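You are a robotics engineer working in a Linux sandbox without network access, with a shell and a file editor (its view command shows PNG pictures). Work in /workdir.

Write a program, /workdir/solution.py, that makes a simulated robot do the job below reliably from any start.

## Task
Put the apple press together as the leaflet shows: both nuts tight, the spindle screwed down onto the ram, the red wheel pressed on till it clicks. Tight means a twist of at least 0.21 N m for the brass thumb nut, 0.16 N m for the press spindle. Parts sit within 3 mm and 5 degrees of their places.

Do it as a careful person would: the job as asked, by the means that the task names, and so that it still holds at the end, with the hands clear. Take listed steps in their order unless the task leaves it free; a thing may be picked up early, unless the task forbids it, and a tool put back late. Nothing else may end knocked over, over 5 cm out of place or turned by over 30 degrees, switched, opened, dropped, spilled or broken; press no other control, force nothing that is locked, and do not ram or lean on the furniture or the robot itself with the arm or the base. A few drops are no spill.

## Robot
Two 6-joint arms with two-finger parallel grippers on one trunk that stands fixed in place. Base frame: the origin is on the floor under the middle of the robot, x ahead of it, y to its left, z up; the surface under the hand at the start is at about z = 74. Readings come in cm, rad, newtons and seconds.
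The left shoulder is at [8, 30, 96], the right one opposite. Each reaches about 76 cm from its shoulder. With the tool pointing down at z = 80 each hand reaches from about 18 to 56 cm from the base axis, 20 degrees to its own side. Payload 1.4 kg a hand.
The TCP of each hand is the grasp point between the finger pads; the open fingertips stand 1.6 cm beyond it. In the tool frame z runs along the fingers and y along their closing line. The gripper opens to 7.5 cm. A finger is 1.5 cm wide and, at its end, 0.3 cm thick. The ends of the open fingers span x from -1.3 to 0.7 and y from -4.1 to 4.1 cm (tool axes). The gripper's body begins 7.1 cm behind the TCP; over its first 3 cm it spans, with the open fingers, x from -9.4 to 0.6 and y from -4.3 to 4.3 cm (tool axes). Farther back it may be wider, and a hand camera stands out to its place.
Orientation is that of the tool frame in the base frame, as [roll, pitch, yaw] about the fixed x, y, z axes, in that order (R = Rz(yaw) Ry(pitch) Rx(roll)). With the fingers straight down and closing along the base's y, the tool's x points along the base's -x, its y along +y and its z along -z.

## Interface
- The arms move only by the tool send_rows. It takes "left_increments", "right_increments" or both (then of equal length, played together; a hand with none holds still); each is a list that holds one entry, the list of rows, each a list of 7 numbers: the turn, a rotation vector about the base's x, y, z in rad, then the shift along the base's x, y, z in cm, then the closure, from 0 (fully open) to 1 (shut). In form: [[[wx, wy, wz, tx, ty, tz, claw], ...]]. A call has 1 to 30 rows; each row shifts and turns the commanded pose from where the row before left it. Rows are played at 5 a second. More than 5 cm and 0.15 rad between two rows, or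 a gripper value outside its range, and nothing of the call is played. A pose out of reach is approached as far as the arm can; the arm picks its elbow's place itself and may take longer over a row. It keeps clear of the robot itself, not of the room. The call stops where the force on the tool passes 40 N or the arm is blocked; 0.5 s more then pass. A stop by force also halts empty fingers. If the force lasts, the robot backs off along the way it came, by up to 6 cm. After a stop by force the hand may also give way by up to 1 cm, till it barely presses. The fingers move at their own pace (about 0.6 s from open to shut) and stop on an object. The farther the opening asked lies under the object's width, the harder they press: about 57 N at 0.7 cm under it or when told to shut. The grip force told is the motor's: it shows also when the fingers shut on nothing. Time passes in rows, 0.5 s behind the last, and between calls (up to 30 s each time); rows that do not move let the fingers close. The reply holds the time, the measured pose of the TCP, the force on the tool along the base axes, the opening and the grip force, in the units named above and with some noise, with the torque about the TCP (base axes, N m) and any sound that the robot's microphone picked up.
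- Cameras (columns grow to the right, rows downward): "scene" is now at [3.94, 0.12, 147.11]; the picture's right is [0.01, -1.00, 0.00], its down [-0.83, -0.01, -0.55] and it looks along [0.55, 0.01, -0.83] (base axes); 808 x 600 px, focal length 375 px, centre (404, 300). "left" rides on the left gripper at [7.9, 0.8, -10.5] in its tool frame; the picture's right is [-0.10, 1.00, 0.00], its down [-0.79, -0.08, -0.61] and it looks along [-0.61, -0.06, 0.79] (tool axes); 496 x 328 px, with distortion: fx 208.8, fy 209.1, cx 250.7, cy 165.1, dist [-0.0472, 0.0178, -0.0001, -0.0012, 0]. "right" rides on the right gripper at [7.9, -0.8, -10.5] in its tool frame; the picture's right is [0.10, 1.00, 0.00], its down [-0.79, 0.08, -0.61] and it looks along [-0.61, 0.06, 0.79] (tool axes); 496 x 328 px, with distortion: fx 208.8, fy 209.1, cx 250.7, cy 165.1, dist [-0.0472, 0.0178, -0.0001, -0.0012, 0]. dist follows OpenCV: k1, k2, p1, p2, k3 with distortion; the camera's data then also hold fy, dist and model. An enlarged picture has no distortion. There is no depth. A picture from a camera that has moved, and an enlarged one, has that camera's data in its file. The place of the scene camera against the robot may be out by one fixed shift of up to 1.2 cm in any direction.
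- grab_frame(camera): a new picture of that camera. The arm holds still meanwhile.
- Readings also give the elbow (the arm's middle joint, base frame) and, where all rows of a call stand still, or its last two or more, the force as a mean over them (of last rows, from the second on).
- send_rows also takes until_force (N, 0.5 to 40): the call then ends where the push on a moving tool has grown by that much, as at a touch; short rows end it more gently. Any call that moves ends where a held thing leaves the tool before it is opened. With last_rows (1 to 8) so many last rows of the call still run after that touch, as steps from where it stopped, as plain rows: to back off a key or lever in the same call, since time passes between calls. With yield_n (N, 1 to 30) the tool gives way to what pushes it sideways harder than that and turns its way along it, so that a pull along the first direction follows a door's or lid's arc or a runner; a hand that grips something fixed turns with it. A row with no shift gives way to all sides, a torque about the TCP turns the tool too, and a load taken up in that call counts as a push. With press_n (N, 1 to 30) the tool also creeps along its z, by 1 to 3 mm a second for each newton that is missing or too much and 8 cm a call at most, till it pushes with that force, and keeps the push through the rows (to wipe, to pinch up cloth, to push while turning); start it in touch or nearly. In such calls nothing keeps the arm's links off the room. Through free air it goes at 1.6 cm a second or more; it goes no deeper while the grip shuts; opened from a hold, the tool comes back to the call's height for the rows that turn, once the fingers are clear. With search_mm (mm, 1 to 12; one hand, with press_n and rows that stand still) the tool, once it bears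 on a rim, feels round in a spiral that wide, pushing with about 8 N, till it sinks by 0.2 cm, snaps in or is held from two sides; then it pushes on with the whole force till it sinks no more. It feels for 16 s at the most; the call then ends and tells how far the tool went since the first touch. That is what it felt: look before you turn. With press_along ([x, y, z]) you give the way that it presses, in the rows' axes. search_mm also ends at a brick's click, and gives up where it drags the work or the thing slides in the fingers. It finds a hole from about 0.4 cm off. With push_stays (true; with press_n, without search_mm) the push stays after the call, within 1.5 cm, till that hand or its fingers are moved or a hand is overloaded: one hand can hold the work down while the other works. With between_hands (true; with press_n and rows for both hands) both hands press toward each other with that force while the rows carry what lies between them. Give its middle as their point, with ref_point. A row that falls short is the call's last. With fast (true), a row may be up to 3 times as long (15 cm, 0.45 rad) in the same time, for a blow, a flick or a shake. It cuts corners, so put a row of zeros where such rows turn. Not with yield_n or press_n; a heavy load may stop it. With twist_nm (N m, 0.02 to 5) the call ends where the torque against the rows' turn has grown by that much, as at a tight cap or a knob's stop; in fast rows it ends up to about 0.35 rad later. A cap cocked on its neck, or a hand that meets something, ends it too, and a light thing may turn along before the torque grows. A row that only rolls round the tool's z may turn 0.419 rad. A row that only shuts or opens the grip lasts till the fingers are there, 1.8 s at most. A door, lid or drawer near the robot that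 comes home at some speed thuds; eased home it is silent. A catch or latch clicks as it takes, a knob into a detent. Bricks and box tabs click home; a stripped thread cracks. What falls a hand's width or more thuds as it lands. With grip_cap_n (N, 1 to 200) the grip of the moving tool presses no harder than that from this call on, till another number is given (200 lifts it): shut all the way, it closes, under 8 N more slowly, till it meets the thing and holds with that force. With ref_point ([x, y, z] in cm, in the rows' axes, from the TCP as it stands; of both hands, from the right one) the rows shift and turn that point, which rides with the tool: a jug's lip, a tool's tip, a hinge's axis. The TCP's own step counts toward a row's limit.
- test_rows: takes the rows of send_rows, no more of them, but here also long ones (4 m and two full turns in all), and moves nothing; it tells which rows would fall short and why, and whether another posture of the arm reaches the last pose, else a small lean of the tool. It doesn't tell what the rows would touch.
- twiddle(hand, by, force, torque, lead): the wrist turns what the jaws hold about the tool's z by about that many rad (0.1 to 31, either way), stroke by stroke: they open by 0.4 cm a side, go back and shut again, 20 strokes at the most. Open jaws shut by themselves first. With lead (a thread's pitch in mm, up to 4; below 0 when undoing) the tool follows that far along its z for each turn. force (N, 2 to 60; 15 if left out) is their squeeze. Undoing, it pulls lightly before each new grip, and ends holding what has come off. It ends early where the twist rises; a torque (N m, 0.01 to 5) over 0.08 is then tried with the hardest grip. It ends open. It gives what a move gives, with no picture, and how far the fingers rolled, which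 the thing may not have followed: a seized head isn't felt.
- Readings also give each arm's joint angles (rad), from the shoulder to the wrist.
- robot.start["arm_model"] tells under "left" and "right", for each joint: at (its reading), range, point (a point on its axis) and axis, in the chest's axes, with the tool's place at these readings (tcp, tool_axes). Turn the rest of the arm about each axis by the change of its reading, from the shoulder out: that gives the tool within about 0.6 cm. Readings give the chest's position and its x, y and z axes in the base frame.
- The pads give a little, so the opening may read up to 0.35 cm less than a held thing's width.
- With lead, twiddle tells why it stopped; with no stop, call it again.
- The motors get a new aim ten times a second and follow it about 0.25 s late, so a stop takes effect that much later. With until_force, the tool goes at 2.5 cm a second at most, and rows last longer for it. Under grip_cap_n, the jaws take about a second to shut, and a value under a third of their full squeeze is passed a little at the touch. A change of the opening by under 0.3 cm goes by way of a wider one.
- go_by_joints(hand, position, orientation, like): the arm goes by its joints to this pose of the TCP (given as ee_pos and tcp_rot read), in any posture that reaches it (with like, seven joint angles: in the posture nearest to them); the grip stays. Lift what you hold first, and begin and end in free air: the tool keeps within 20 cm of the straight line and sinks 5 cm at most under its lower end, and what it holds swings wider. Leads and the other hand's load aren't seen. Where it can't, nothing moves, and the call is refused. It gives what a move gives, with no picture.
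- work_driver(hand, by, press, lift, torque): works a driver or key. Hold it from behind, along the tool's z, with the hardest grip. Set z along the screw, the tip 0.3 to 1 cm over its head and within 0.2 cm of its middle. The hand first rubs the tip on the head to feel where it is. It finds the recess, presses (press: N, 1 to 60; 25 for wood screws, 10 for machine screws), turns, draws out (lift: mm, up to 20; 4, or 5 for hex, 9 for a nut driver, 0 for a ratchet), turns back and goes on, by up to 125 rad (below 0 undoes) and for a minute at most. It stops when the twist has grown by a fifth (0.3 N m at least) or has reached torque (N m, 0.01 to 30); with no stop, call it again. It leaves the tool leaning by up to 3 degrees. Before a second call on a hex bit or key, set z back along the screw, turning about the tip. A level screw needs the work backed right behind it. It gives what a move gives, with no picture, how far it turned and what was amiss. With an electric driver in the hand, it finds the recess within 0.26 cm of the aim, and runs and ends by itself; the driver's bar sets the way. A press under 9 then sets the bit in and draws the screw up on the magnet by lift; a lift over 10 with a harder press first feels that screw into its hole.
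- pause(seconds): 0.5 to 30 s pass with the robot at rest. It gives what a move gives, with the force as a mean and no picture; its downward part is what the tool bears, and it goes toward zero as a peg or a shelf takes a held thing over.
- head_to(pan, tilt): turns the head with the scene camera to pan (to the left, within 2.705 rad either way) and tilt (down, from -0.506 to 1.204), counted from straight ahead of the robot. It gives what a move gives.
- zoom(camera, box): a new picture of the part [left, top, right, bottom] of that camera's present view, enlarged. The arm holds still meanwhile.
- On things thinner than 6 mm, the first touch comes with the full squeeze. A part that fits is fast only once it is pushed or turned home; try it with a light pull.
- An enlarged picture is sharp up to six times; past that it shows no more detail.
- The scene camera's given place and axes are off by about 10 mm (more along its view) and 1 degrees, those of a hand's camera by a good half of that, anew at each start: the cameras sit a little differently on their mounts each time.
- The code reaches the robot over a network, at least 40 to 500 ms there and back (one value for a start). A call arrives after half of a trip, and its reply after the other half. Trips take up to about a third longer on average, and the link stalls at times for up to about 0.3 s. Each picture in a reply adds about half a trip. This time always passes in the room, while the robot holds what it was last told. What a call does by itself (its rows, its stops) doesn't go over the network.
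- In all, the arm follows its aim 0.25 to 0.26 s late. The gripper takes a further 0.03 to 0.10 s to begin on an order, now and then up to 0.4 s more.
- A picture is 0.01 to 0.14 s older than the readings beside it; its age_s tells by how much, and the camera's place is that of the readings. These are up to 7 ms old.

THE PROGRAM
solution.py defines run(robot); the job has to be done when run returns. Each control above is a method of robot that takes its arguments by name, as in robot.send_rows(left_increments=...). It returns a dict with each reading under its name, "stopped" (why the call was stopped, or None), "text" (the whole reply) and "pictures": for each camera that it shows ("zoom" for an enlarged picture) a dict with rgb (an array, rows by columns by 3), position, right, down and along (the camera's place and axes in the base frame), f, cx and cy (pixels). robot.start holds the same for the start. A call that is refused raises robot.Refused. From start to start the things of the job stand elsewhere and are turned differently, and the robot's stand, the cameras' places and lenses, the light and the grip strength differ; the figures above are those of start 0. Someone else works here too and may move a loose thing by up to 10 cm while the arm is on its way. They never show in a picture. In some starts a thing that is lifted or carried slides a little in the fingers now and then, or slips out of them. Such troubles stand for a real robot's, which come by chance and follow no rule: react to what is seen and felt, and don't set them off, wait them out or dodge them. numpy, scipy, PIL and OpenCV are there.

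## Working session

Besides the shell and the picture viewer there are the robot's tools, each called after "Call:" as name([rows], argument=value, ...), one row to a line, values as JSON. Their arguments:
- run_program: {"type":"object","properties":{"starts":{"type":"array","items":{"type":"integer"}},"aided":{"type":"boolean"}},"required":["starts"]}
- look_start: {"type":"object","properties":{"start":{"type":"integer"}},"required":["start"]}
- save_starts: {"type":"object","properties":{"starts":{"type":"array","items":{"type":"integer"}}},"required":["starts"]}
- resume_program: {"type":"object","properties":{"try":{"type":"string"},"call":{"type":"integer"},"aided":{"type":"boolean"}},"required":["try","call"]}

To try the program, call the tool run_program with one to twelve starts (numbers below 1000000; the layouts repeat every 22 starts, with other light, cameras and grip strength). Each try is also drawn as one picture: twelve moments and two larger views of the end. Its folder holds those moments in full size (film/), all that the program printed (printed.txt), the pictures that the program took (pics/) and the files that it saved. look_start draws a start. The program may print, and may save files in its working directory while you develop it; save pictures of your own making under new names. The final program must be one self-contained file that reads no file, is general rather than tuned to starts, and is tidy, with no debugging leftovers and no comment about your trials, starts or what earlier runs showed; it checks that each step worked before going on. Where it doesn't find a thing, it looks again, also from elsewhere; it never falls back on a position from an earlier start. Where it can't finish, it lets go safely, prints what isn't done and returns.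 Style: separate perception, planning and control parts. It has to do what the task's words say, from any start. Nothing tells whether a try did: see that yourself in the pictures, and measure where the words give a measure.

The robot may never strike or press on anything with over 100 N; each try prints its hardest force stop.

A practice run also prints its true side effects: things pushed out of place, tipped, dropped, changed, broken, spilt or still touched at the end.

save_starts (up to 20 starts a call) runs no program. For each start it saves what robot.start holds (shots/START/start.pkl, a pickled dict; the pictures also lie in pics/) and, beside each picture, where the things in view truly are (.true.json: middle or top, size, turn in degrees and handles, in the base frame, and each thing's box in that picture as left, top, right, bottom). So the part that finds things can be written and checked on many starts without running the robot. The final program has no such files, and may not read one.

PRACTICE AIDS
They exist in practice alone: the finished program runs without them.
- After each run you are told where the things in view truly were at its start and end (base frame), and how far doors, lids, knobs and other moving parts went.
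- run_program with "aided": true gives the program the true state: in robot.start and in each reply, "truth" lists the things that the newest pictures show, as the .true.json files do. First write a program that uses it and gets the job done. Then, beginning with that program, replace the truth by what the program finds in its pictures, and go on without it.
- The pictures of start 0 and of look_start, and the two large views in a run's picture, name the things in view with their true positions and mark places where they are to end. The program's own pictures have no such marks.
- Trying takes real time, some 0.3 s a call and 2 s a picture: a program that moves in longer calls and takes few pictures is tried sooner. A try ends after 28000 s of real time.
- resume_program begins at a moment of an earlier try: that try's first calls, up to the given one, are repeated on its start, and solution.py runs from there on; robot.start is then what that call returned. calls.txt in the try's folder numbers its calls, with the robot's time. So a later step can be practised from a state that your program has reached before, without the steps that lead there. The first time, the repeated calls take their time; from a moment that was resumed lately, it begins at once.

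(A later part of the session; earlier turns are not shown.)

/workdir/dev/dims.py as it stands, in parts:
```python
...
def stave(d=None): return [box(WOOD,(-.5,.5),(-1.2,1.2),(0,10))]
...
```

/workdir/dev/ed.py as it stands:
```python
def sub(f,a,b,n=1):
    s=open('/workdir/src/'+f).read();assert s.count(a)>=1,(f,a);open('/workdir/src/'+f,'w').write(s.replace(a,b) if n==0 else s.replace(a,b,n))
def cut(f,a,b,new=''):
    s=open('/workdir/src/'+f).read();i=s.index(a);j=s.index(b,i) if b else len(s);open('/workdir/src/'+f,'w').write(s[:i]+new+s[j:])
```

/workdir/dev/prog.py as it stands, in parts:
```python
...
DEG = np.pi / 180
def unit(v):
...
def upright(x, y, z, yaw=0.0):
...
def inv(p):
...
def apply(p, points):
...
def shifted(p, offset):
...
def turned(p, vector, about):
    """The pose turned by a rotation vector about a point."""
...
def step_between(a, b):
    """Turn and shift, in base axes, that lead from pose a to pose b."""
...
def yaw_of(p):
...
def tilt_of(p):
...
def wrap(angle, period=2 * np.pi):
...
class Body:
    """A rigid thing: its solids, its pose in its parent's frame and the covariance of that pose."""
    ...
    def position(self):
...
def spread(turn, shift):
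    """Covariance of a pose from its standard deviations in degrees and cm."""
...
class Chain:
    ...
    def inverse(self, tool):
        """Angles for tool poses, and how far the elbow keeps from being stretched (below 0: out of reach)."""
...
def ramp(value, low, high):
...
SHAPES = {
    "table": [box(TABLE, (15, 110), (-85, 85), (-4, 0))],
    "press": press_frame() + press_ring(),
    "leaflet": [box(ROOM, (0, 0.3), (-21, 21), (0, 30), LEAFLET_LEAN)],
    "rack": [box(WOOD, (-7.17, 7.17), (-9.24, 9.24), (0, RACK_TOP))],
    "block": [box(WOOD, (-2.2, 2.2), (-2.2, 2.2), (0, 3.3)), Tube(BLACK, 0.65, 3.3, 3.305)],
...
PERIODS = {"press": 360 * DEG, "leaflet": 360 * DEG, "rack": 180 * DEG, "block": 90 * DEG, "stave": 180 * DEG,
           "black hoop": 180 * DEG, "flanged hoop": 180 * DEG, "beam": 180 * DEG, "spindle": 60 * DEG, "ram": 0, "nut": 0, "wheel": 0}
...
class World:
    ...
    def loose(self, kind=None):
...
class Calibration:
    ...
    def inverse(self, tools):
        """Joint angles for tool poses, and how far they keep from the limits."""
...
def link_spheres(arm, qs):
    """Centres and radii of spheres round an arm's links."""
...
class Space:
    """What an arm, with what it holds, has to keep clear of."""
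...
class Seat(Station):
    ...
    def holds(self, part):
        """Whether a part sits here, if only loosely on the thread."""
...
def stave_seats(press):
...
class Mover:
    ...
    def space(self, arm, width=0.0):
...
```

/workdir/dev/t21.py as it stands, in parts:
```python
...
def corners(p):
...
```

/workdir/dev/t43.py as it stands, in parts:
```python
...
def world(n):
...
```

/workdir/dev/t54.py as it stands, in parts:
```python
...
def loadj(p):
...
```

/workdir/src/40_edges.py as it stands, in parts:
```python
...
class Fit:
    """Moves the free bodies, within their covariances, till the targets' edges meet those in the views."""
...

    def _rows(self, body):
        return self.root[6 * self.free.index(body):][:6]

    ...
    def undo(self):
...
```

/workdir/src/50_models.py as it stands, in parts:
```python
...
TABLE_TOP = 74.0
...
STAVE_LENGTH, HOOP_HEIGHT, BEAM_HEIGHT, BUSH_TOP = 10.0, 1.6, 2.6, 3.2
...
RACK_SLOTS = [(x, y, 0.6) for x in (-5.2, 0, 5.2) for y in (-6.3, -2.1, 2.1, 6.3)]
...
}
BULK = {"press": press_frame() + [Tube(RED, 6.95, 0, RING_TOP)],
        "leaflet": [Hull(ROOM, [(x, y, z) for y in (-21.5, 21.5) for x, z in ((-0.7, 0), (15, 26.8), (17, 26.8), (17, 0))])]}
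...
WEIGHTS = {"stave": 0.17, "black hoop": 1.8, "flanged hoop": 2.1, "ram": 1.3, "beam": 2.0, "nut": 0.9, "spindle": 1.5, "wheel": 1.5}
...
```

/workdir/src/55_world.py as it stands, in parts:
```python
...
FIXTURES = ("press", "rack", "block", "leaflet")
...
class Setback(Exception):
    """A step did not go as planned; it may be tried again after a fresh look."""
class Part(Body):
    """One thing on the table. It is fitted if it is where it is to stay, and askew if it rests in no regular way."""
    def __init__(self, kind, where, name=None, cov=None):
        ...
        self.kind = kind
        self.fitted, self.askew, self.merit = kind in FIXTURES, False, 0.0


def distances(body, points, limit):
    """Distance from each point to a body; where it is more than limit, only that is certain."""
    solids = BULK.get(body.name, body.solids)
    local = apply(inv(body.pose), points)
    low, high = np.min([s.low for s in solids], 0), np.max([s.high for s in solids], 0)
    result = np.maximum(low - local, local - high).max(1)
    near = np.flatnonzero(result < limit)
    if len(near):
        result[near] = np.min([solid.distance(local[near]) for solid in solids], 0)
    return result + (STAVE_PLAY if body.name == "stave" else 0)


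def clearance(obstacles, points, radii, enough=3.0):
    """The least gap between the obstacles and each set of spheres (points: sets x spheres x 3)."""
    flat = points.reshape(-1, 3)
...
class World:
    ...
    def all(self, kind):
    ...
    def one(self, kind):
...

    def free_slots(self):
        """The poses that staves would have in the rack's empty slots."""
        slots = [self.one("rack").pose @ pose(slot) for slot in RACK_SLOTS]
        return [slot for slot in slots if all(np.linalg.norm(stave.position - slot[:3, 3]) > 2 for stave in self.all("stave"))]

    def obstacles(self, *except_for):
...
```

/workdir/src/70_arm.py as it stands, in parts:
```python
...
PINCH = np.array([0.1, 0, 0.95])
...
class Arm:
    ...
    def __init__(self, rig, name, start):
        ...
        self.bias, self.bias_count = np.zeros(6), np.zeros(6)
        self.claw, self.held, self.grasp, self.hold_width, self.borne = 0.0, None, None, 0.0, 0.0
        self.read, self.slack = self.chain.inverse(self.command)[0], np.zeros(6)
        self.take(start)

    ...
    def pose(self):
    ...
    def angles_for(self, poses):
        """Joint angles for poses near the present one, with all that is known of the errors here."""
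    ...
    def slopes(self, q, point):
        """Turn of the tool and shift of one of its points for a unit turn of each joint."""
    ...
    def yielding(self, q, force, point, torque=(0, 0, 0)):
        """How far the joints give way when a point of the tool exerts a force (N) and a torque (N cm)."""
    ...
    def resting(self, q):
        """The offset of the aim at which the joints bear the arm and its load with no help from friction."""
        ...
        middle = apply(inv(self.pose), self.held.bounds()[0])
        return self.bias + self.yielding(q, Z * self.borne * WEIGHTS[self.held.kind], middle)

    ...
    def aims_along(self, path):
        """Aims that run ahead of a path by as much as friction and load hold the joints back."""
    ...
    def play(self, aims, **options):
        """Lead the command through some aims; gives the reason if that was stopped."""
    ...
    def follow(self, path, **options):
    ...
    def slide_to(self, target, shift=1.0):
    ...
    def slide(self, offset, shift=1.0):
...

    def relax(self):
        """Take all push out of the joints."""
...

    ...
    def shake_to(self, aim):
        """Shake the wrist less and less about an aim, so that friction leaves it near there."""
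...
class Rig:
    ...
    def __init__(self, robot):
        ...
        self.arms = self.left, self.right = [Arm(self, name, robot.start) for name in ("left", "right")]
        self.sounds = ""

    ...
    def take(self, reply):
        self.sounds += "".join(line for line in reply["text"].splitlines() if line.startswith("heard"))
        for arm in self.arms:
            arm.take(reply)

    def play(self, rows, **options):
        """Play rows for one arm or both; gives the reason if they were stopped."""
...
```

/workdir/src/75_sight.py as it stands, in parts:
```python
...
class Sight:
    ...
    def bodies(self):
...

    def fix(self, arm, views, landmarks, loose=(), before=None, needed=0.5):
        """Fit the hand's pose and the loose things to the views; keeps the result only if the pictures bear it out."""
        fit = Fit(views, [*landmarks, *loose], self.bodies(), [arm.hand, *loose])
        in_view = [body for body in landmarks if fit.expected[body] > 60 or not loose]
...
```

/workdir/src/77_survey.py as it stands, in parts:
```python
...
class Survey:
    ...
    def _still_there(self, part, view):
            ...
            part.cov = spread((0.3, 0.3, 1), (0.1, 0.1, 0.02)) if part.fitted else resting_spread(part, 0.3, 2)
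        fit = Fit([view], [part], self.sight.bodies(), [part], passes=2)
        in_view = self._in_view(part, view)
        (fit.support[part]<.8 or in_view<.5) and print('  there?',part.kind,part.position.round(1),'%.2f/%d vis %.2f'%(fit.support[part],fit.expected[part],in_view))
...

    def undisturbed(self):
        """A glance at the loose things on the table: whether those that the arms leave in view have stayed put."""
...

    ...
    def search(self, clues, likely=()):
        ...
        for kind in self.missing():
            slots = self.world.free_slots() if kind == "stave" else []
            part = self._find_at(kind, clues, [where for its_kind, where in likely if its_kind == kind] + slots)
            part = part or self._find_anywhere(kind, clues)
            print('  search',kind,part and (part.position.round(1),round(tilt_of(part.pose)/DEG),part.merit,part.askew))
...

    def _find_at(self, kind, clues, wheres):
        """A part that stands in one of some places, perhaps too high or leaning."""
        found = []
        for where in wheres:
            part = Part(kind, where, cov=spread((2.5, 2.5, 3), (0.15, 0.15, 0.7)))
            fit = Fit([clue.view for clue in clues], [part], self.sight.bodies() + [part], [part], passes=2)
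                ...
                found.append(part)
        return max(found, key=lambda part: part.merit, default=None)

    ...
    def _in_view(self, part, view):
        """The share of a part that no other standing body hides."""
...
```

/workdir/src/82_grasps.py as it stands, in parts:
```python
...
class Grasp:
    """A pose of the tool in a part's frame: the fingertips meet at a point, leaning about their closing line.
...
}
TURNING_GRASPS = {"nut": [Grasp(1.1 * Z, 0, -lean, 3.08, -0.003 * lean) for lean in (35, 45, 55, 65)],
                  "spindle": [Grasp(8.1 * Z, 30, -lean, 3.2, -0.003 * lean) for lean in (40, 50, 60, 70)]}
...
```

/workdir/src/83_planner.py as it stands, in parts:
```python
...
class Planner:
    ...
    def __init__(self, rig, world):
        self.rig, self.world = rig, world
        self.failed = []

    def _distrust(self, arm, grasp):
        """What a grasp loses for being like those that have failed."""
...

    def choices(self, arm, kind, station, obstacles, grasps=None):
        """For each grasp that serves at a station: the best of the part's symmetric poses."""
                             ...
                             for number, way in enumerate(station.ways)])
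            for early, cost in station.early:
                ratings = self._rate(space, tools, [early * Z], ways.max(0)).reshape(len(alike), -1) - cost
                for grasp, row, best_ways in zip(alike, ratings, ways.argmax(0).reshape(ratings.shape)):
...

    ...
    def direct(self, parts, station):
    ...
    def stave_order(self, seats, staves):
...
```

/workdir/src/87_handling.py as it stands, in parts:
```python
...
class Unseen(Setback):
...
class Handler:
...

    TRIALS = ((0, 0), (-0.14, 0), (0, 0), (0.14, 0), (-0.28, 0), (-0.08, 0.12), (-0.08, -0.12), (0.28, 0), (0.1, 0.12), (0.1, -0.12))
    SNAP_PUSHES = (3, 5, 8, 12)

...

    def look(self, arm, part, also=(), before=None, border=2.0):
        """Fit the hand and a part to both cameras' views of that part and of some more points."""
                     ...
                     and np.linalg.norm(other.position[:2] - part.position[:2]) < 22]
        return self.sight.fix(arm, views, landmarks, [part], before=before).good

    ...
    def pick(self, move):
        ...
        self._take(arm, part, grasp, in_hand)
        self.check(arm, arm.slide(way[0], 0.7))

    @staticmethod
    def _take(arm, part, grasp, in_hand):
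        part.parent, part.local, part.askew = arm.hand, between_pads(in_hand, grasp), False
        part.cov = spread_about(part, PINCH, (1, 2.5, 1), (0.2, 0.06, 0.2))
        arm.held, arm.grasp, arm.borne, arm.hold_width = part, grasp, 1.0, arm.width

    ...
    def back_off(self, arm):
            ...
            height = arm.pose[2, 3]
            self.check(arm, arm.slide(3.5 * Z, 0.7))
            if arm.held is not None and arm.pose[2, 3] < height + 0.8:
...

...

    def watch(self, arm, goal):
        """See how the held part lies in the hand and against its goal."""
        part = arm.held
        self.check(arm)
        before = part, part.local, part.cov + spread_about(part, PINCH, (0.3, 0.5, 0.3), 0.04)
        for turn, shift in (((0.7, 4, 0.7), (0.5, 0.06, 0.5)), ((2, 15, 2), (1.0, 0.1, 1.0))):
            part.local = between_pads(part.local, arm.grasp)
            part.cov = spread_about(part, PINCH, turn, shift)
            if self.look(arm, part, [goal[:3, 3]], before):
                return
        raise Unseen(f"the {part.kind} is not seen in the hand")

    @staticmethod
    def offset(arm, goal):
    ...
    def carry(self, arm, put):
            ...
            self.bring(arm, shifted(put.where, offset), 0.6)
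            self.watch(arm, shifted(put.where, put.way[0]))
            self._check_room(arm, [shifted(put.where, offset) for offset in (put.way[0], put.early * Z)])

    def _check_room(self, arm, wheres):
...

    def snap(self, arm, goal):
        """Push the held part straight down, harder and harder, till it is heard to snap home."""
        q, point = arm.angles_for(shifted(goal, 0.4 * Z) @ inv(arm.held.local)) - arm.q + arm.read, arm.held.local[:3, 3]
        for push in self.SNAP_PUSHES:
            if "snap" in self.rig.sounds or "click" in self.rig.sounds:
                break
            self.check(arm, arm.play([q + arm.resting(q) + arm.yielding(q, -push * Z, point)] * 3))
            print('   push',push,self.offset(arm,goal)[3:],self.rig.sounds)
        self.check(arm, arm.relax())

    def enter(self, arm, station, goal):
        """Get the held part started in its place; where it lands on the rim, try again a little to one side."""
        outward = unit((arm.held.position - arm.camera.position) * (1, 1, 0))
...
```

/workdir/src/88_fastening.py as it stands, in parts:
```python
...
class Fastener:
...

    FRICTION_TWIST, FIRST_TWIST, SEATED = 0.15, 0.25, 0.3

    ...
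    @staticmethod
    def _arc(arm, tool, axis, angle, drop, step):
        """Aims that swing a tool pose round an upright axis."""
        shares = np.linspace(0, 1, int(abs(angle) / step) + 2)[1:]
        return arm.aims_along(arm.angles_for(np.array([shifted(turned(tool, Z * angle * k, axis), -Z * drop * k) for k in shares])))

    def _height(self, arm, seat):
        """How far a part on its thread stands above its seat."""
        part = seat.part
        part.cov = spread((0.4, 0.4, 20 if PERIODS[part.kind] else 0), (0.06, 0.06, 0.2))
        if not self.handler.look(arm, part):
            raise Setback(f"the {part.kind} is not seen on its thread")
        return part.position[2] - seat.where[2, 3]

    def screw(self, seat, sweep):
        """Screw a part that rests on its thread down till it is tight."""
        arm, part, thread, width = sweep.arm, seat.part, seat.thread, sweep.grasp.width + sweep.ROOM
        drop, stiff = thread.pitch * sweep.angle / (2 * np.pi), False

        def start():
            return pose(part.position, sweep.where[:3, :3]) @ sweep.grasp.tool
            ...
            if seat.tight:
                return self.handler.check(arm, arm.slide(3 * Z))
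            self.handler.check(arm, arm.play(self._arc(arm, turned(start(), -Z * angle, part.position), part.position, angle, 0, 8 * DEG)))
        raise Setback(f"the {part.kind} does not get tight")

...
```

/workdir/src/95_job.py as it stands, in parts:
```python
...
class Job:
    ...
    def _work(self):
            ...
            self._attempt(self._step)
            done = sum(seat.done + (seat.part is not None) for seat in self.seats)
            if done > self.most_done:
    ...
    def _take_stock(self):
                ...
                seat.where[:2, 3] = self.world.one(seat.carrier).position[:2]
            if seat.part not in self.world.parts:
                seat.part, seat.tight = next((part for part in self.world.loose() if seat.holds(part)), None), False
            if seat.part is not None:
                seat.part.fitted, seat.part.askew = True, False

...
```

```bash
cd /workdir/dev; cat > p1.py <<'E'
from ed import *
# models
sub('50_models.py','''BULK = {''','''STAVE_TOP = [box(WOOD, (-0.495, 0.495), (-1.18, 1.18), (STAVE_LENGTH - 0.06, STAVE_LENGTH - 0.02), bevel=0.12)]
BULK = {''')
# world
sub('55_world.py','''        self.fitted, self.askew, self.merit = kind in FIXTURES, False, 0.0
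''','''        self.fitted, self.askew, self.merit = kind in FIXTURES, False, 0.0

    def ends(self):
        """A stave's top as a body of its own, since the stave's long edges say nothing of its height."""
        return [Body("top", STAVE_TOP, parent=self)] if self.kind == "stave" else []

    def found_near(self, where):
        """Judge whether the part rests as it would in a place; a stave in a pocket or slot is taken to stand true."""
        offset = self.position - where[:3, 3]
        if self.kind == "stave" and where[2, 3] > TABLE_TOP + 0.3:
            self.askew = np.abs(offset).max() > 0.45 or tilt_of(self.pose) > 6 * DEG
            self.local = self.local if self.askew else where
        else:
            self.askew = abs(offset[2]) > 0.3 or tilt_of(self.pose) > 3 * DEG
            if not self.askew and where[2, 3] < TABLE_TOP + 1:
                self.local = upright(*self.position[:2], where[2, 3], yaw_of(self.pose))
''')
sub('55_world.py','''    def free_slots(self):
        """The poses that staves would have in the rack's empty slots."""
        slots = [self.one("rack").pose @ pose(slot) for slot in RACK_SLOTS]
        return [slot for slot in slots if all(np.linalg.norm(stave.position - slot[:3, 3]) > 2 for stave in self.all("stave"))]
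''','''    def vacant(self, kind, wheres):
        """Those of some poses in which no part of a kind stands."""
        return [where for where in wheres if all(np.linalg.norm(part.position - where[:3, 3]) > 2.4 for part in self.all(kind))]

    def free_slots(self):
        """The poses that staves would have in the rack's empty slots."""
        return self.vacant("stave", [self.one("rack").pose @ pose(slot) for slot in RACK_SLOTS])
''')
# edges
sub('40_edges.py','''    def _rows(self, body):''','''    def bears_out(self, bodies, needed):
        """Whether enough was found of each of some bodies, so far as the views should show them."""
        return all(self.support[body] > needed for body in bodies if self.expected[body] > 10)

    def _rows(self, body):''')
# sight
sub('75_sight.py','loose=(), before=None, needed=0.5):','loose=(), before=None, ends=(), needed=0.5):')
sub('75_sight.py','[*landmarks, *loose], self.bodies()','[*landmarks, *loose, *ends], self.bodies()')
sub('75_sight.py','''> 12 for body in loose) \\
''','''> 12 for body in loose) and fit.bears_out(ends, needed) \\
''')
# survey
cut('77_survey.py','        fit = Fit([view], [part], self.sight.bodies(), [part], passes=2)\n        in_view','    def undisturbed','''        ends = part.ends() if part.fitted else []
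        fit = Fit([view], [part, *ends], self.sight.bodies(), [part], passes=2)
        in_view = self._in_view(part, view)
        (fit.support[part]<.8 or in_view<.5 or not fit.bears_out(ends, 0.85)) and print('  there?',part.kind,part.position.round(1),['%.2f/%d'%(fit.support[b],fit.expected[b]) for b in [part,*ends]],'vis %.2f'%in_view)
        telling = fit.expected[part] > 18 and in_view > 0.3
        if not telling or fit.support[part] < 0.7 or part.kind == "stave":
            fit.undo()
        return fit.bears_out(ends, 0.7) and (not telling or fit.support[part] > (0.4 if part.fitted else 0.55))

''')
cut('77_survey.py','            slots = self.world.free_slots() if','            part = part or','''            wheres = self.world.vacant(kind, [where for its_kind, where in likely if its_kind == kind])
            part = self._find_at(kind, clues, wheres + (self.world.free_slots() if kind == "stave" else []))
''')
cut('77_survey.py','        for where in wheres:\n            part = Part(kind, where','        return max(found','''        for where, rise in itertools.product(wheres, (0, 1, 2) if kind == "stave" else (0,)):
            part = Part(kind, shifted(where, rise * Z), cov=spread((2.5, 2.5, 3), (0.15, 0.15, 0.7)))
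            telling = [part, *part.ends()]
            fit = Fit([clue.view for clue in clues], telling, self.sight.bodies() + [part], [part], passes=2)
            part.merit = 0.5 + np.mean([fit.support[body] for body in telling])
            part.found_near(where)
            if fit.bears_out(telling, 0.7) and fit.seen[part] > 18:
                found.append(part)
''')
# arm
sub('70_arm.py','''        self.claw, self.held, self.grasp, self.hold_width, self.borne = 0.0, None, None, 0.0, 0.0
''','''        self.claw, self.held, self.grasp, self.hold_width, self.hold_seen = 0.0, None, None, 0.0, None
''')
sub('70_arm.py','Z * self.borne * WEIGHTS','Z * WEIGHTS')
sub('70_arm.py','''    def relax(self):''','''    def rise(self, height):
        """Go straight up or, near the end of the arm's reach, by the shoulder alone."""
        if self.calibration.inverse(shifted(self.pose, height * Z))[1] > 0.1:
            return self.slide(height * Z, 0.7)
        change = np.eye(6)[1] * height / self.slopes(self.q, PINCH)[5, 1]
        return self.follow(self.q + np.outer(np.linspace(0, 1, int(height / 0.7) + 2)[1:], change))

    def relax(self):''')
# handling
f='87_handling.py'
sub(f,'(-0.28, 0), (-0.08, 0.12), (-0.08, -0.12), (0.28, 0), (0.1, 0.12), (0.1, -0.12))','(-0.26, 0.06), (0.26, -0.06), (-0.06, -0.14), (0.06, 0.14))')
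sub(f,'also=(), before=None, border=2.0):','also=(), border=2.0, **options):')
sub(f,'[part], before=before).good','[part], **options).good')
sub(f,'''        self.check(arm, arm.slide(way[0], 0.7))
''','''        self.check(arm, arm.slide(way[0], 0.7))
        if part.position[2] < move.get.where[2, 3] + way[0][2] / 2:
            raise Setback(f"the {part.kind} does not come up")
''')
sub(f,'''arm.held, arm.grasp, arm.borne, arm.hold_width = part, grasp, 1.0, arm.width''','''arm.held, arm.grasp, arm.hold_width, arm.hold_seen = part, grasp, arm.width, (part.local, part.cov)''')
sub(f,'self.check(arm, arm.slide(3.5 * Z, 0.7))','self.check(arm, arm.rise(3.5))')
cut(f,'    def watch(','    @staticmethod\n    def offset','''    def watch(self, arm, goal):
        """See how the held part lies in the hand and against its goal; what this view leaves open stays as seen on the way."""
        part, (local, cov) = arm.held, arm.hold_seen
        self.check(arm)
        before = part, local, cov + spread_about(part, PINCH, (0.5, 0.8, 0.5), 0.08)
        for turn, shift in (((0.7, 4, 0.7), (0.5, 0.06, 0.5)), ((2, 15, 2), (1.0, 0.1, 1.0))):
            part.local = between_pads(part.local, arm.grasp)
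            part.cov = spread_about(part, PINCH, turn, shift)
            if self.look(arm, part, [goal[:3, 3]], before=before):
                return
        raise Unseen(f"the {part.kind} is not seen in the hand")

''')
sub(f,'''            self.watch(arm, shifted(put.where, put.way[0]))
''','''            self.watch(arm, shifted(put.where, put.way[0]))
            arm.hold_seen = arm.held.local, arm.held.cov
''')
cut(f,'    def enter(',None,'''    def enter(self, arm, station, put):
        """Get the held part into its place; where it lands on the rim, try again a little to one side."""
        outward = unit((arm.held.position - arm.camera.position) * (1, 1, 0))
        for along, across in self.TRIALS:
            entry = shifted(put.where, station.depth * Z + along * outward + across * np.cross(Z, outward))
            self.hover(arm, entry, station)
            print('   before dip',self.wanting(arm,entry)[3:5],self.offset(arm,entry)[:3]/DEG,'h %.2f'%-self.offset(arm,entry)[5])
            if np.linalg.norm(self.wanting(arm, entry)[3:5]) > 0.3 or self.offset(arm, entry)[5] > -0.1:
                continue
            self.rig.sounds = ""
            self.dip(arm, 1.6 - self.offset(arm, entry)[5])
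            print('   after dip',self.offset(arm,entry)[3:],self.offset(arm,entry)[:3]/DEG)
            if self.snap(arm, put.where) if station.snaps \\
                    else self.offset(arm, entry)[5] > 0.45 and self.lower(arm, shifted(put.where, put.early * Z)):
                return
        raise Setback(f"the {arm.held.kind} does not go into its place")

    def lower(self, arm, where):
        """Lower the held part; where it sticks, shake it and push a little harder. Gives whether it got there."""
        for beyond in (0.3, 1.2):
            self.check(arm, arm.slide_to(shifted(where, -beyond * Z) @ inv(arm.held.local), 0.5))
            print('   lowered',self.offset(arm,where)[3:],self.offset(arm,where)[:3]/DEG)
            if self.offset(arm, where)[5] < -0.5:
                self.check(arm, arm.shake_to(arm.aim))
            if self.offset(arm, where)[5] > -0.25 or np.linalg.norm(self.offset(arm, where)[3:5]) > 0.6:
                break
        return self.offset(arm, where)[5] > -0.5

    def place(self, arm, station, put):
        """Put the held part down at a station, and see how it has come to rest."""
        part, goal = arm.held, put.where
        self.carry(arm, put)
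        if station.depth:
            self.enter(arm, station, put)
        else:
            self.bring(arm, shifted(goal, 1.5 * Z))
            with contextlib.suppress(Unseen):
                self.watch(arm, goal)
            self.lower(arm, goal)
        self.release(arm, 5 if part.kind == "stave" else 4)
        self._inspect(arm, part, shifted(goal, station.thread.travel * Z) if station.thread else goal)

    def _inspect(self, arm, part, goal):
        """Find a part that has just been let go, at its goal or where the fingers had it."""
        for part.local, part.cov in ((goal, spread((1.5, 1.5, 2), (0.15, 0.15, 0.6))), (part.local, spread(4, (0.4, 0.4, 1)))):
            if self.look(arm, part, ends=part.ends()):
                print('   INSPECT',part.kind,step_between(goal,part.pose)[:3]/DEG,step_between(goal,part.pose)[3:])
                return part.found_near(goal)
        self.world.parts.remove(part)
        raise Setback(f"the {part.kind} is not where it was put")
''')
sub(f,'''till it is heard to snap home."""''','''till it is heard to snap; gives whether it is home."""''')
sub(f,'''        self.check(arm, arm.relax())

    def enter''','''        self.check(arm, arm.relax())
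        return self.offset(arm, goal)[5] > -0.45

    def enter''')
# job
sub('95_job.py','sum(seat.done + (seat.part is not None) for seat in self.seats)','sum(int(seat.done) + int(seat.part is not None) for seat in self.seats)')
E
python3 p1.py; grep -h "push\|after dip" ../runs/047_start{1,3}/log.txt | grep -A1 push; grep -n borne ../src/*.py
```

```text
   push 3 [ 0.04 -0.03  0.07] heard: snap
   after dip [ 0.14 -0.09  1.12] [ 0.47 -0.85 -0.18]
--
   push 3 [0.06 0.04 0.1 ] heard: snap
   after dip [0.02 0.01 1.21] [ 0.06 -0.84 -0.59]
```

```bash
cd /workdir; grep -h -B2 -A3 "   push" runs/04[0-7]*/log.txt | grep -v "fix\|reach" | cut -c1-140 | head -60; grep -h "INSPECT wheel" runs/*/log.txt
```

```text
   before dip [ 0.04 -0.01] [ 0.04 -0.2  -0.07] h 0.56
   ## ['heard: snap']
   push 3 [ 0.04 -0.03  0.07] heard: snap
   after dip [ 0.14 -0.09  1.12] [ 0.47 -0.85 -0.18]
   INSPECT wheel [ 0.3  -0.12  0.  ] [-0.02  0.03 -0.08]
--
   before dip [ 0.01 -0.02] [-0.45 -0.15 -0.74] h 0.85
   ## ['heard: snap']
   push 3 [0.06 0.04 0.1 ] heard: snap
   after dip [0.02 0.01 1.21] [ 0.06 -0.84 -0.59]
   INSPECT wheel [ 0.25 -0.27  0.  ] [-0.06  0.01 -0.05]
   INSPECT wheel [ 0.3  -0.12  0.  ] [-0.02  0.03 -0.08]
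   INSPECT wheel [ 0.25 -0.27  0.  ] [-0.06  0.01 -0.05]
```

```bash
cd /workdir/dev; cat > p2.py <<'E'
from ed import *
f='87_handling.py'
cut(f,'    def snap(','    def enter(','''    def snap(self, arm, goal):
        """Push the held part straight down, harder and harder; gives whether it was heard to snap home."""
        q, point = arm.angles_for(shifted(goal, 0.4 * Z) @ inv(arm.held.local)) - arm.q + arm.read, arm.held.local[:3, 3]
        for push in self.SNAP_PUSHES:
            if self.rig.snapped or push > 8 and self.offset(arm, goal)[5] < -0.7:
                break
            self.check(arm, arm.play([q + arm.resting(q) + arm.yielding(q, -push * Z, point)] * 3))
            print('   push',push,self.offset(arm,goal)[3:],self.rig.snapped)
        self.check(arm, arm.relax())
        return self.rig.snapped

''')
sub(f,'SNAP_PUSHES = (3, 5, 8, 12)','SNAP_PUSHES = (3, 5, 8, 12, 16)')
sub(f,'self.rig.sounds = ""','self.rig.snapped = False')
f='70_arm.py'
sub(f,'self.sounds = ""','self.snapped = False')
sub(f,'''        self.sounds += "".join(line for line in reply["text"].splitlines() if line.startswith("heard"))
''','''        self.snapped |= any(line.startswith("heard") and ("snap" in line or "click" in line) for line in reply["text"].splitlines())
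''')
sub('95_job.py','''            if seat.part not in self.world.parts:
                seat.part, seat.tight = next((part for part in self.world.loose() if seat.holds(part)), None), False
''','''            if seat.part not in self.world.parts:
                parts = self.world.loose() if self.rig.snapped or not seat.snaps else []
                seat.part, seat.tight = next((part for part in parts if seat.holds(part)), None), False
''')
# fastening
f='88_fastening.py'
sub(f,'FRICTION_TWIST, FIRST_TWIST, SEATED = 0.15, 0.25, 0.3','FRICTION_TWIST, FIRST_TWIST, SEATED, LIFT = 0.15, 0.25, 0.3, 0.8')
cut(f,'    def _arc(','    def screw(','''    def _arc(arm, tool, axis, angle, drop, step):
        """Aims that swing a tool pose round an upright axis; neither the tool nor a joint turns by more than a step in a row."""
        shares = np.linspace(0, 1, 120)
        qs = arm.angles_for(np.array([shifted(turned(tool, Z * angle * k, axis), -Z * drop * k) for k in shares]))
        travel = np.cumsum(np.append(0, np.maximum(np.abs(np.diff(qs, axis=0)).max(1), abs(angle) * shares[1])))
        chosen = np.searchsorted(travel, np.linspace(0, travel[-1], int(travel[-1] / step) + 2)[1:] - 1e-9)
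        return arm.aims_along(qs[np.maximum(chosen, 0)])

    def _height(self, arm, seat):
        """How far a part on its thread stands above its seat."""
        part = seat.part
        for _ in range(2):
            self.handler.check(arm, arm.relax())
            part.cov = spread((0.4, 0.4, 20 if PERIODS[part.kind] else 0), (0.06, 0.06, 0.2))
            if self.handler.look(arm, part):
                return part.position[2] - seat.where[2, 3]
        raise Setback(f"the {part.kind} is not seen on its thread")

''')
sub(f,'''            self.handler.check(arm, arm.play(self._arc(arm, turned(start(), -Z * angle, part.position), part.position, angle, 0, 8 * DEG)))
''','''            back = self._arc(arm, shifted(turned(start(), -Z * angle, part.position), self.LIFT * Z), part.position, angle, 0, 8 * DEG)
            self.handler.check(arm, arm.play(back + back[-1:] * 2))
''')
sub(f,'return self.handler.check(arm, arm.slide(3 * Z))','return self.handler.check(arm, arm.rise(3))')
sub('82_grasps.py','"nut": [Grasp(1.1 * Z, 0, -lean','"nut": [Grasp(1.3 * Z, 0, -lean')
# planner: sight
f='83_planner.py'
sub(f,'''        self.failed = []

''','''        self.eye = np.array(rig.robot.start["pictures"]["scene"]["position"])
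        self.failed = []

''')
sub(f,'''    def choices(self''','''    def _blindness(self, space, grasps, wheres):
        """What each grasp loses, at each pose of a stave about to enter, because the cameras would miss its foot."""
        arm, foot = space.arm, apply(wheres[0], SHAPES["stave"][0].corners[::2])
        tools = (wheres @ np.array([grasp.tool for grasp in grasps])[:, None]).reshape(-1, 4, 4)
        links, radii = link_spheres(arm, arm.calibration.inverse(tools)[0])
        centres = np.concatenate([links, carry(tools, space.outline.points)], 1) - self.eye
        apart = np.sum(centres ** 2, -1, keepdims=True) - (centres @ unit(foot - self.eye).T) ** 2
        hidden = np.any(apart < np.append(radii, space.outline.radii)[:, None] ** 2, 1).mean(1).reshape(len(grasps), -1)
        seen = np.array([apply(inv(grasp.tool @ arm.camera.local), np.zeros(3)) for grasp in grasps])
        out_of_frame = ramp(arm.camera.centre[1] + arm.camera.f * seen[:, 1:2] / seen[:, 2:], 15, 0)
        level = ramp(np.abs([[grasp.lean] for grasp in grasps]), 40, 60)
        return hidden * (0.35 + 0.75 * level) + 0.25 * out_of_frame

    def choices(self''')
sub(f,'''            for early, cost in station.early:
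''','''            if kind == "stave" and isinstance(station, Seat):
                ways -= self._blindness(space, alike, pose(station.depth * Z) @ wheres).ravel()
            for early, cost in station.early:
''')
E
python3 p2.py; cd ..; python3 build.py; cd dev; cat > t66.py <<'E'
from t54 import *
for run in ('047_start1','047_start3','047_start8','047_start13'):
    j=loadj(run+'/s01.pkl');j.planner.eye=j.sight.head.position;t=time.time()
    press=j.world.one('press');order=j.planner.stave_order(stave_seats(press),j.world.all('stave'));print(run,'%.1f'%(time.time()-t))
    for seat in order:
        m=j.planner.direct(j.world.loose('stave'),seat);g=m.grasp
        sp=Space(m.arm,[],g.width+.4)
        print('  %4.0f'%(wrap(yaw_of(seat.where))/DEG),m.arm.name[0],g.width,g.lean,apply(g.tool,PINCH).round(1),m.put.early,'%.1f %.1f %.1f'%(m.get.rating,m.put.rating,m.rating),'blind %.2f'%j.planner._blindness(sp,[g],pose(2*Z)@m.put.where[None])[0,0])
        m.part.local=seat.where;m.part.fitted=True
E
python3 t66.py
```

```text
047_start1 15.0
    30 l 2.4 -50 [0.  0.  8.2] 0 -0.2 -0.7 -1.1 blind 0.00
     0 l 2.4 -50 [0.  0.  9.4] 1.2 -0.0 -1.3 -1.8 blind 0.36
   -60 l 2.4 -60 [0.  0.  8.2] 0 -0.2 -0.2 -0.7 blind 0.00
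   -30 l 2.4 -50 [0.  0.  9.4] 1.2 -0.2 -1.3 -1.9 blind 0.00
    60 l 1.0 -30 [ 0.  -0.6  9.4] 1.2 -0.2 -1.3 -1.9 blind 0.00
   -90 l 1.0 -40 [0.  0.  8.9] 0 -0.2 -0.9 -1.3 blind 0.26
    90 l 1.0 -40 [0.  0.  8.2] 0 -0.2 -0.2 -0.5 blind 0.00
   120 l 1.0 -40 [0.  0.  8.2] 0 -0.2 -0.3 -0.6 blind 0.00
   150 l 2.4 -30 [0.  0.  9.8] 1.2 -0.2 -0.8 -1.8 blind 0.00
  -180 l 1.0 -40 [ 0.  -0.6  8.9] 0 -0.2 -0.5 -1.0 blind 0.00
  -150 l 1.0 -30 [ 0.  -0.6  8.2] 0 -0.1 -0.5 -0.8 blind 0.00
  -120 l 1.0 -40 [0.  0.  9.4] 0.7 -0.2 -0.5 -1.0 blind 0.00
047_start3 25.0
    60 r 2.4 -40 [0.  0.  8.2] 0 -0.3 -0.1 -0.5 blind 0.00
    30 r 2.4 -30 [0.  0.  9.8] 1.2 -0.2 -0.9 -1.9 blind 0.00
     0 r 1.0 -60 [0.  0.  8.2] 0 -0.1 -0.8 -1.2 blind 0.00
   -30 r 1.0 -30 [0.  0.  9.4] 0.7 -0.1 -0.7 -1.2 blind 0.00
   -60 r 1.0 -20 [0.  0.  8.9] 0 -0.1 -0.6 -0.9 blind 0.00
  -150 l 1.0 -50 [0.  0.  8.2] 0 -0.3 -0.0 -0.5 blind 0.00
  -180 l 1.0 -50 [0.  0.  6.8] 0 -0.2 -0.2 -0.6 blind 0.00
    90 r 1.0 -40 [0.  0.  8.2] 0 -0.0 -0.2 -0.4 blind 0.00
   120 r 1.0 -30 [0.  0.  8.2] 0 -0.1 -0.3 -0.5 blind 0.00
   150 r 1.0 -40 [0.  0.  9.4] 0.7 -0.0 -0.5 -0.9 blind 0.00
  -120 r 1.0 -40 [ 0.  -0.6  8.9] 0.7 -0.0 -0.4 -0.8 blind 0.00
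   -90 r 1.0 -50 [0.  0.  9.4] 0.7 -0.0 -0.5 -1.0 blind 0.00
047_start8 13.6
   -59 l 2.4 -70 [0.  0.  8.2] 0 -0.2 -0.6 -1.1 blind 0.00
   -29 l 2.4 -70 [0.  0.  9.8] 1.2 -0.0 -1.2 -2.0 blind 0.25
     1 r 2.4 -50 [0.  0.  9.4] 1.2 -0.3 -1.5 -2.2 blind 0.36
    31 r 2.4 -70 [0.  0.  9.8] 1.2 -0.1 -0.8 -1.8 blind 0.25
    61 r 2.4 -80 [0.  0.  9.8] 1.2 -0.3 -0.8 -2.0 blind 0.25
  -149 l 1.0 -60 [0.  0.  8.2] 0 -0.4 -0.0 -0.6 blind 0.00
  -179 r 1.0 -70 [0.  0.  9.4] 1.2 -0.2 -0.9 -1.6 blind 0.25
    91 l 1.0 -50 [0.  0.  8.2] 0 -0.3 -0.9 -1.5 blind 0.36
  -119 l 1.0 -50 [ 0.  -0.6  8.9] 0.7 -0.3 -1.0 -1.7 blind 0.00
   121 r 1.0 -60 [0.  0.  8.9] 0.7 -1.0 -0.4 -1.7 blind 0.08
   151 l 2.4 -50 [0.  0.  9.4] 1.2 -0.2 -1.2 -1.9 blind 0.00Traceback (most recent call last):
  File "/workdir/dev/t66.py", line 6, in <module>
    m=j.planner.direct(j.world.loose('stave'),seat);g=m.grasp
                                                      ^^^^^^^
AttributeError: 'NoneType' object has no attribute 'grasp'
```

```bash
cd /workdir; cat solution.py
```

```text
import sys; sys.path.insert(0,'/workdir/dev')
from e22 import run
```

Call:
run_program(starts=[4,13,8,0])

```text
start 4: the program ran to its end; ended at 1710 s after 1005 calls; force stops 0; side effects: none; picture: runs/048_start4/film.png
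truly, at the start (base frame, cm): oak stave middle [34.3, 33.3, 79.6], turned -90.0 degrees; oak stave middle [34.3, 29.1, 79.6], turned -90.0 degrees; oak stave middle [34.3, 24.9, 79.6], turned -90.0 degrees; oak stave middle [34.3, 20.7, 79.6], turned -90.0 degrees; oak stave middle [39.5, 33.3, 79.6], turned -90.0 degrees; oak stave middle [39.5, 29.1, 79.6], turned -90.0 degrees; oak stave middle [39.5, 24.9, 79.6], turned -90.0 degrees; oak stave middle [39.5, 20.7, 79.6], turned -90.0 degrees; oak stave middle [44.7, 33.3, 79.6], turned -90.0 degrees; oak stave middle [44.7, 29.1, 79.6], turned -90.0 degrees; oak stave middle [44.7, 24.9, 79.6], turned -90.0 degrees; oak stave middle [44.7, 20.7, 79.6], turned -90.0 degrees; black hoop middle [62.1, 36.3, 74.8], turned 109.0 degrees; flanged hoop middle [37.8, -2.3, 74.8], turned 80.0 degrees; pressing ram middle [49.5, -49.3, 78.9], turned 176.0 degrees; cross beam middle [34.9, -34.3, 75.6], turned -94.0 degrees
truly, at the end (base frame, cm): oak stave middle [47.1, -2.8, 83.0], turned 119.0 degrees; oak stave middle [46.4, 0.0, 83.0], turned -91.0 degrees; oak stave middle [47.2, 2.8, 83.0], turned -120.0 degrees; oak stave middle [57.6, 0.0, 83.0], turned -90.0 degrees; oak stave middle [56.8, -2.7, 83.0], turned -120.0 degrees; oak stave middle [54.8, -4.9, 83.0], turned -150.0 degrees; oak stave middle [56.9, 2.8, 83.0], turned -60.0 degrees; oak stave middle [54.9, 4.9, 83.0], turned -30.0 degrees; oak stave middle [52.0, 5.6, 83.0], turned 0.0 degrees; oak stave middle [49.2, 4.9, 83.0], turned 30.0 degrees; oak stave middle [52.0, -5.6, 83.0], turned 0.0 degrees; oak stave middle [49.2, -4.9, 83.0], turned -30.0 degrees; black hoop middle [52.1, -0.1, 80.8], turned -180.0 degrees; flanged hoop middle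 [51.9, 0.0, 87.5], turned 1.0 degrees; pressing ram middle [52.1, 0.2, 84.9], turned -124.0 degrees; cross beam middle [52.0, 0.0, 93.1], turned -90.0 degrees

start 13: the program ran to its end; ended at 1533 s after 893 calls; force stops 0; side effects: none; picture: runs/048_start13/film.png
truly, at the start (base frame, cm): oak stave middle [34.3, 33.3, 79.6], turned -90.0 degrees; oak stave middle [34.3, 29.1, 79.6], turned -90.0 degrees; oak stave middle [34.3, 24.9, 79.6], turned -90.0 degrees; oak stave middle [34.3, 20.7, 79.6], turned -90.0 degrees; oak stave middle [39.5, 33.3, 79.6], turned -90.0 degrees; oak stave middle [39.5, 29.1, 79.6], turned -90.0 degrees; oak stave middle [39.5, 24.9, 79.6], turned -90.0 degrees; oak stave middle [39.5, 20.7, 79.6], turned -90.0 degrees; oak stave middle [44.7, 33.3, 79.6], turned -90.0 degrees; oak stave middle [44.7, 29.1, 79.6], turned -90.0 degrees; oak stave middle [44.7, 24.9, 79.6], turned -90.0 degrees; oak stave middle [44.7, 20.7, 79.6], turned -90.0 degrees; black hoop middle [58.0, 26.5, 74.8], turned -4.0 degrees; flanged hoop middle [61.8, -23.1, 74.8], turned -82.0 degrees; pressing ram middle [42.3, -18.7, 78.9], turned 3.0 degrees; cross beam middle [31.6, -27.2, 75.6], turned -89.0 degrees
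truly, at the end (base frame, cm): oak stave middle [47.1, -2.8, 83.0], turned 120.0 degrees; oak stave middle [47.2, 2.8, 83.0], turned -120.0 degrees; oak stave middle [49.2, 4.9, 83.0], turned -150.0 degrees; oak stave middle [57.7, 0.0, 83.0], turned -90.0 degrees; oak stave middle [56.9, -2.9, 83.0], turned -120.0 degrees; oak stave middle [54.8, -4.8, 83.0], turned -150.0 degrees; oak stave middle [56.9, 2.8, 83.0], turned -60.0 degrees; oak stave middle [54.8, 4.9, 83.0], turned -30.0 degrees; oak stave middle [52.0, 5.6, 83.0], turned 1.0 degrees; oak stave middle [49.2, -4.9, 83.0], turned -30.0 degrees; oak stave middle [46.4, 0.0, 83.0], turned -90.0 degrees; oak stave middle [52.0, -5.6, 83.0], turned 0.0 degrees; black hoop middle [52.0, 0.0, 80.8], turned 0.0 degrees; flanged hoop middle [52.2, 0.1, 87.5], turned -1.0 degrees; pressing ram middle [52.2, 0.0, 84.9], turned 25.0 degrees; cross beam middle [52.0, -0.1, 93.1], turned -90.0 degrees

start 8: the program ran to its end; ended at 1737 s after 1044 calls; force stops 0; side effects: none; picture: runs/048_start8/film.png
truly, at the start (base frame, cm): oak stave middle [44.3, 28.3, 79.6], turned -90.0 degrees; oak stave middle [44.3, 24.1, 79.6], turned -90.0 degrees; oak stave middle [44.3, 19.9, 79.6], turned -90.0 degrees; oak stave middle [44.3, 15.7, 79.6], turned -90.0 degrees; oak stave middle [49.5, 28.3, 79.6], turned -90.0 degrees; oak stave middle [49.5, 24.1, 79.6], turned -90.0 degrees; oak stave middle [49.5, 19.9, 79.6], turned -90.0 degrees; oak stave middle [49.5, 15.7, 79.6], turned -90.0 degrees; oak stave middle [54.7, 28.3, 79.6], turned -90.0 degrees; oak stave middle [54.7, 24.1, 79.6], turned -90.0 degrees; oak stave middle [54.7, 19.9, 79.6], turned -90.0 degrees;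 oak stave middle [54.7, 15.7, 79.6], turned -90.0 degrees; black hoop middle [71.5, 26.6, 74.8], turned 161.0 degrees; flanged hoop middle [71.1, -28.7, 74.8], turned 107.0 degrees; pressing ram middle [55.3, -28.0, 78.9], turned -89.0 degrees; cross beam middle [44.8, -28.9, 75.6], turned -89.0 degrees
truly, at the end (base frame, cm): oak stave middle [64.8, -9.8, 83.0], turned -150.0 degrees; oak stave middle [66.8, -7.8, 83.0], turned -120.0 degrees; oak stave middle [66.8, -2.2, 83.0], turned -60.0 degrees; oak stave middle [67.6, -5.0, 83.0], turned -90.0 degrees; oak stave middle [62.0, 0.6, 83.0], turned 0.0 degrees; oak stave middle [56.5, -5.0, 83.0], turned -90.0 degrees; oak stave middle [57.2, -7.8, 83.0], turned -60.0 degrees; oak stave middle [64.8, -0.2, 83.0], turned -30.0 degrees; oak stave middle [57.2, -2.3, 83.0], turned -120.0 degrees; oak stave middle [62.0, -10.6, 83.0], turned -180.0 degrees; oak stave middle [59.2, -9.8, 83.0], turned -31.0 degrees; oak stave middle [59.2, -0.2, 83.0], turned -150.0 degrees; black hoop middle [62.2, -5.0, 80.8], turned 180.0 degrees; flanged hoop middle [62.3, -4.9, 87.5], turned -180.0 degrees; pressing ram middle [62.2, -5.0, 84.9], turned -72.0 degrees; cross beam middle [62.1, -5.0, 93.1], turned -90.0 degrees

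start 0: the program ran to its end; ended at 2934 s after 1383 calls; force stops 0; side effects: none; picture: runs/048_start0/film.png
truly, at the start (base frame, cm): oak stave middle [34.3, 33.3, 79.6], turned -90.0 degrees; oak stave middle [34.3, 29.1, 79.6], turned -90.0 degrees; oak stave middle [34.3, 24.9, 79.6], turned -90.0 degrees; oak stave middle [34.3, 20.7, 79.6], turned -90.0 degrees; oak stave middle [39.5, 33.3, 79.6], turned -90.0 degrees; oak stave middle [39.5, 29.1, 79.6], turned -90.0 degrees; oak stave middle [39.5, 24.9, 79.6], turned -90.0 degrees; oak stave middle [39.5, 20.7, 79.6], turned -90.0 degrees; oak stave middle [44.7, 33.3, 79.6], turned -90.0 degrees; oak stave middle [44.7, 29.1, 79.6], turned -90.0 degrees; oak stave middle [44.7, 24.9, 79.6], turned -90.0 degrees; oak stave middle [44.7, 20.7, 79.6], turned -90.0 degrees; black hoop middle [58.7, 24.9, 74.8], turned 89.0 degrees; flanged hoop middle [63.2, -29.2, 74.8], turned 173.0 degrees; pressing ram middle [40.4, -19.7, 78.9], turned 99.0 degrees; cross beam middle [30.8, -25.8, 75.6], turned -90.0 degrees
truly, at the end (base frame, cm): oak stave middle [49.2, -4.9, 83.0], turned 150.0 degrees; oak stave middle [52.0, -5.6, 83.0], turned -180.0 degrees; oak stave middle [54.8, 4.9, 83.0], turned -30.0 degrees; oak stave middle [57.7, 0.0, 83.0], turned -90.0 degrees; oak stave middle [47.2, -2.8, 83.0], turned -60.0 degrees; oak stave middle [56.9, 2.8, 83.0], turned -59.0 degrees; oak stave middle [54.8, -4.9, 83.0], turned -150.0 degrees; oak stave middle [56.9, -2.8, 83.0], turned -120.0 degrees; oak stave middle [46.4, 0.0, 83.0], turned -90.0 degrees; oak stave middle [52.0, 5.6, 83.0], turned 0.0 degrees; oak stave middle [49.2, 4.8, 83.0], turned 30.0 degrees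; oak stave middle [47.2, 2.8, 83.0], turned -120.0 degrees; black hoop middle [52.1, 0.0, 80.8], turned 180.0 degrees; flanged hoop middle [52.1, 0.1, 87.4], turned -180.0 degrees; pressing ram middle [52.2, 0.1, 84.9], turned 111.0 degrees; cross beam middle [52.0, -0.1, 93.1], turned -90.0 degrees
```

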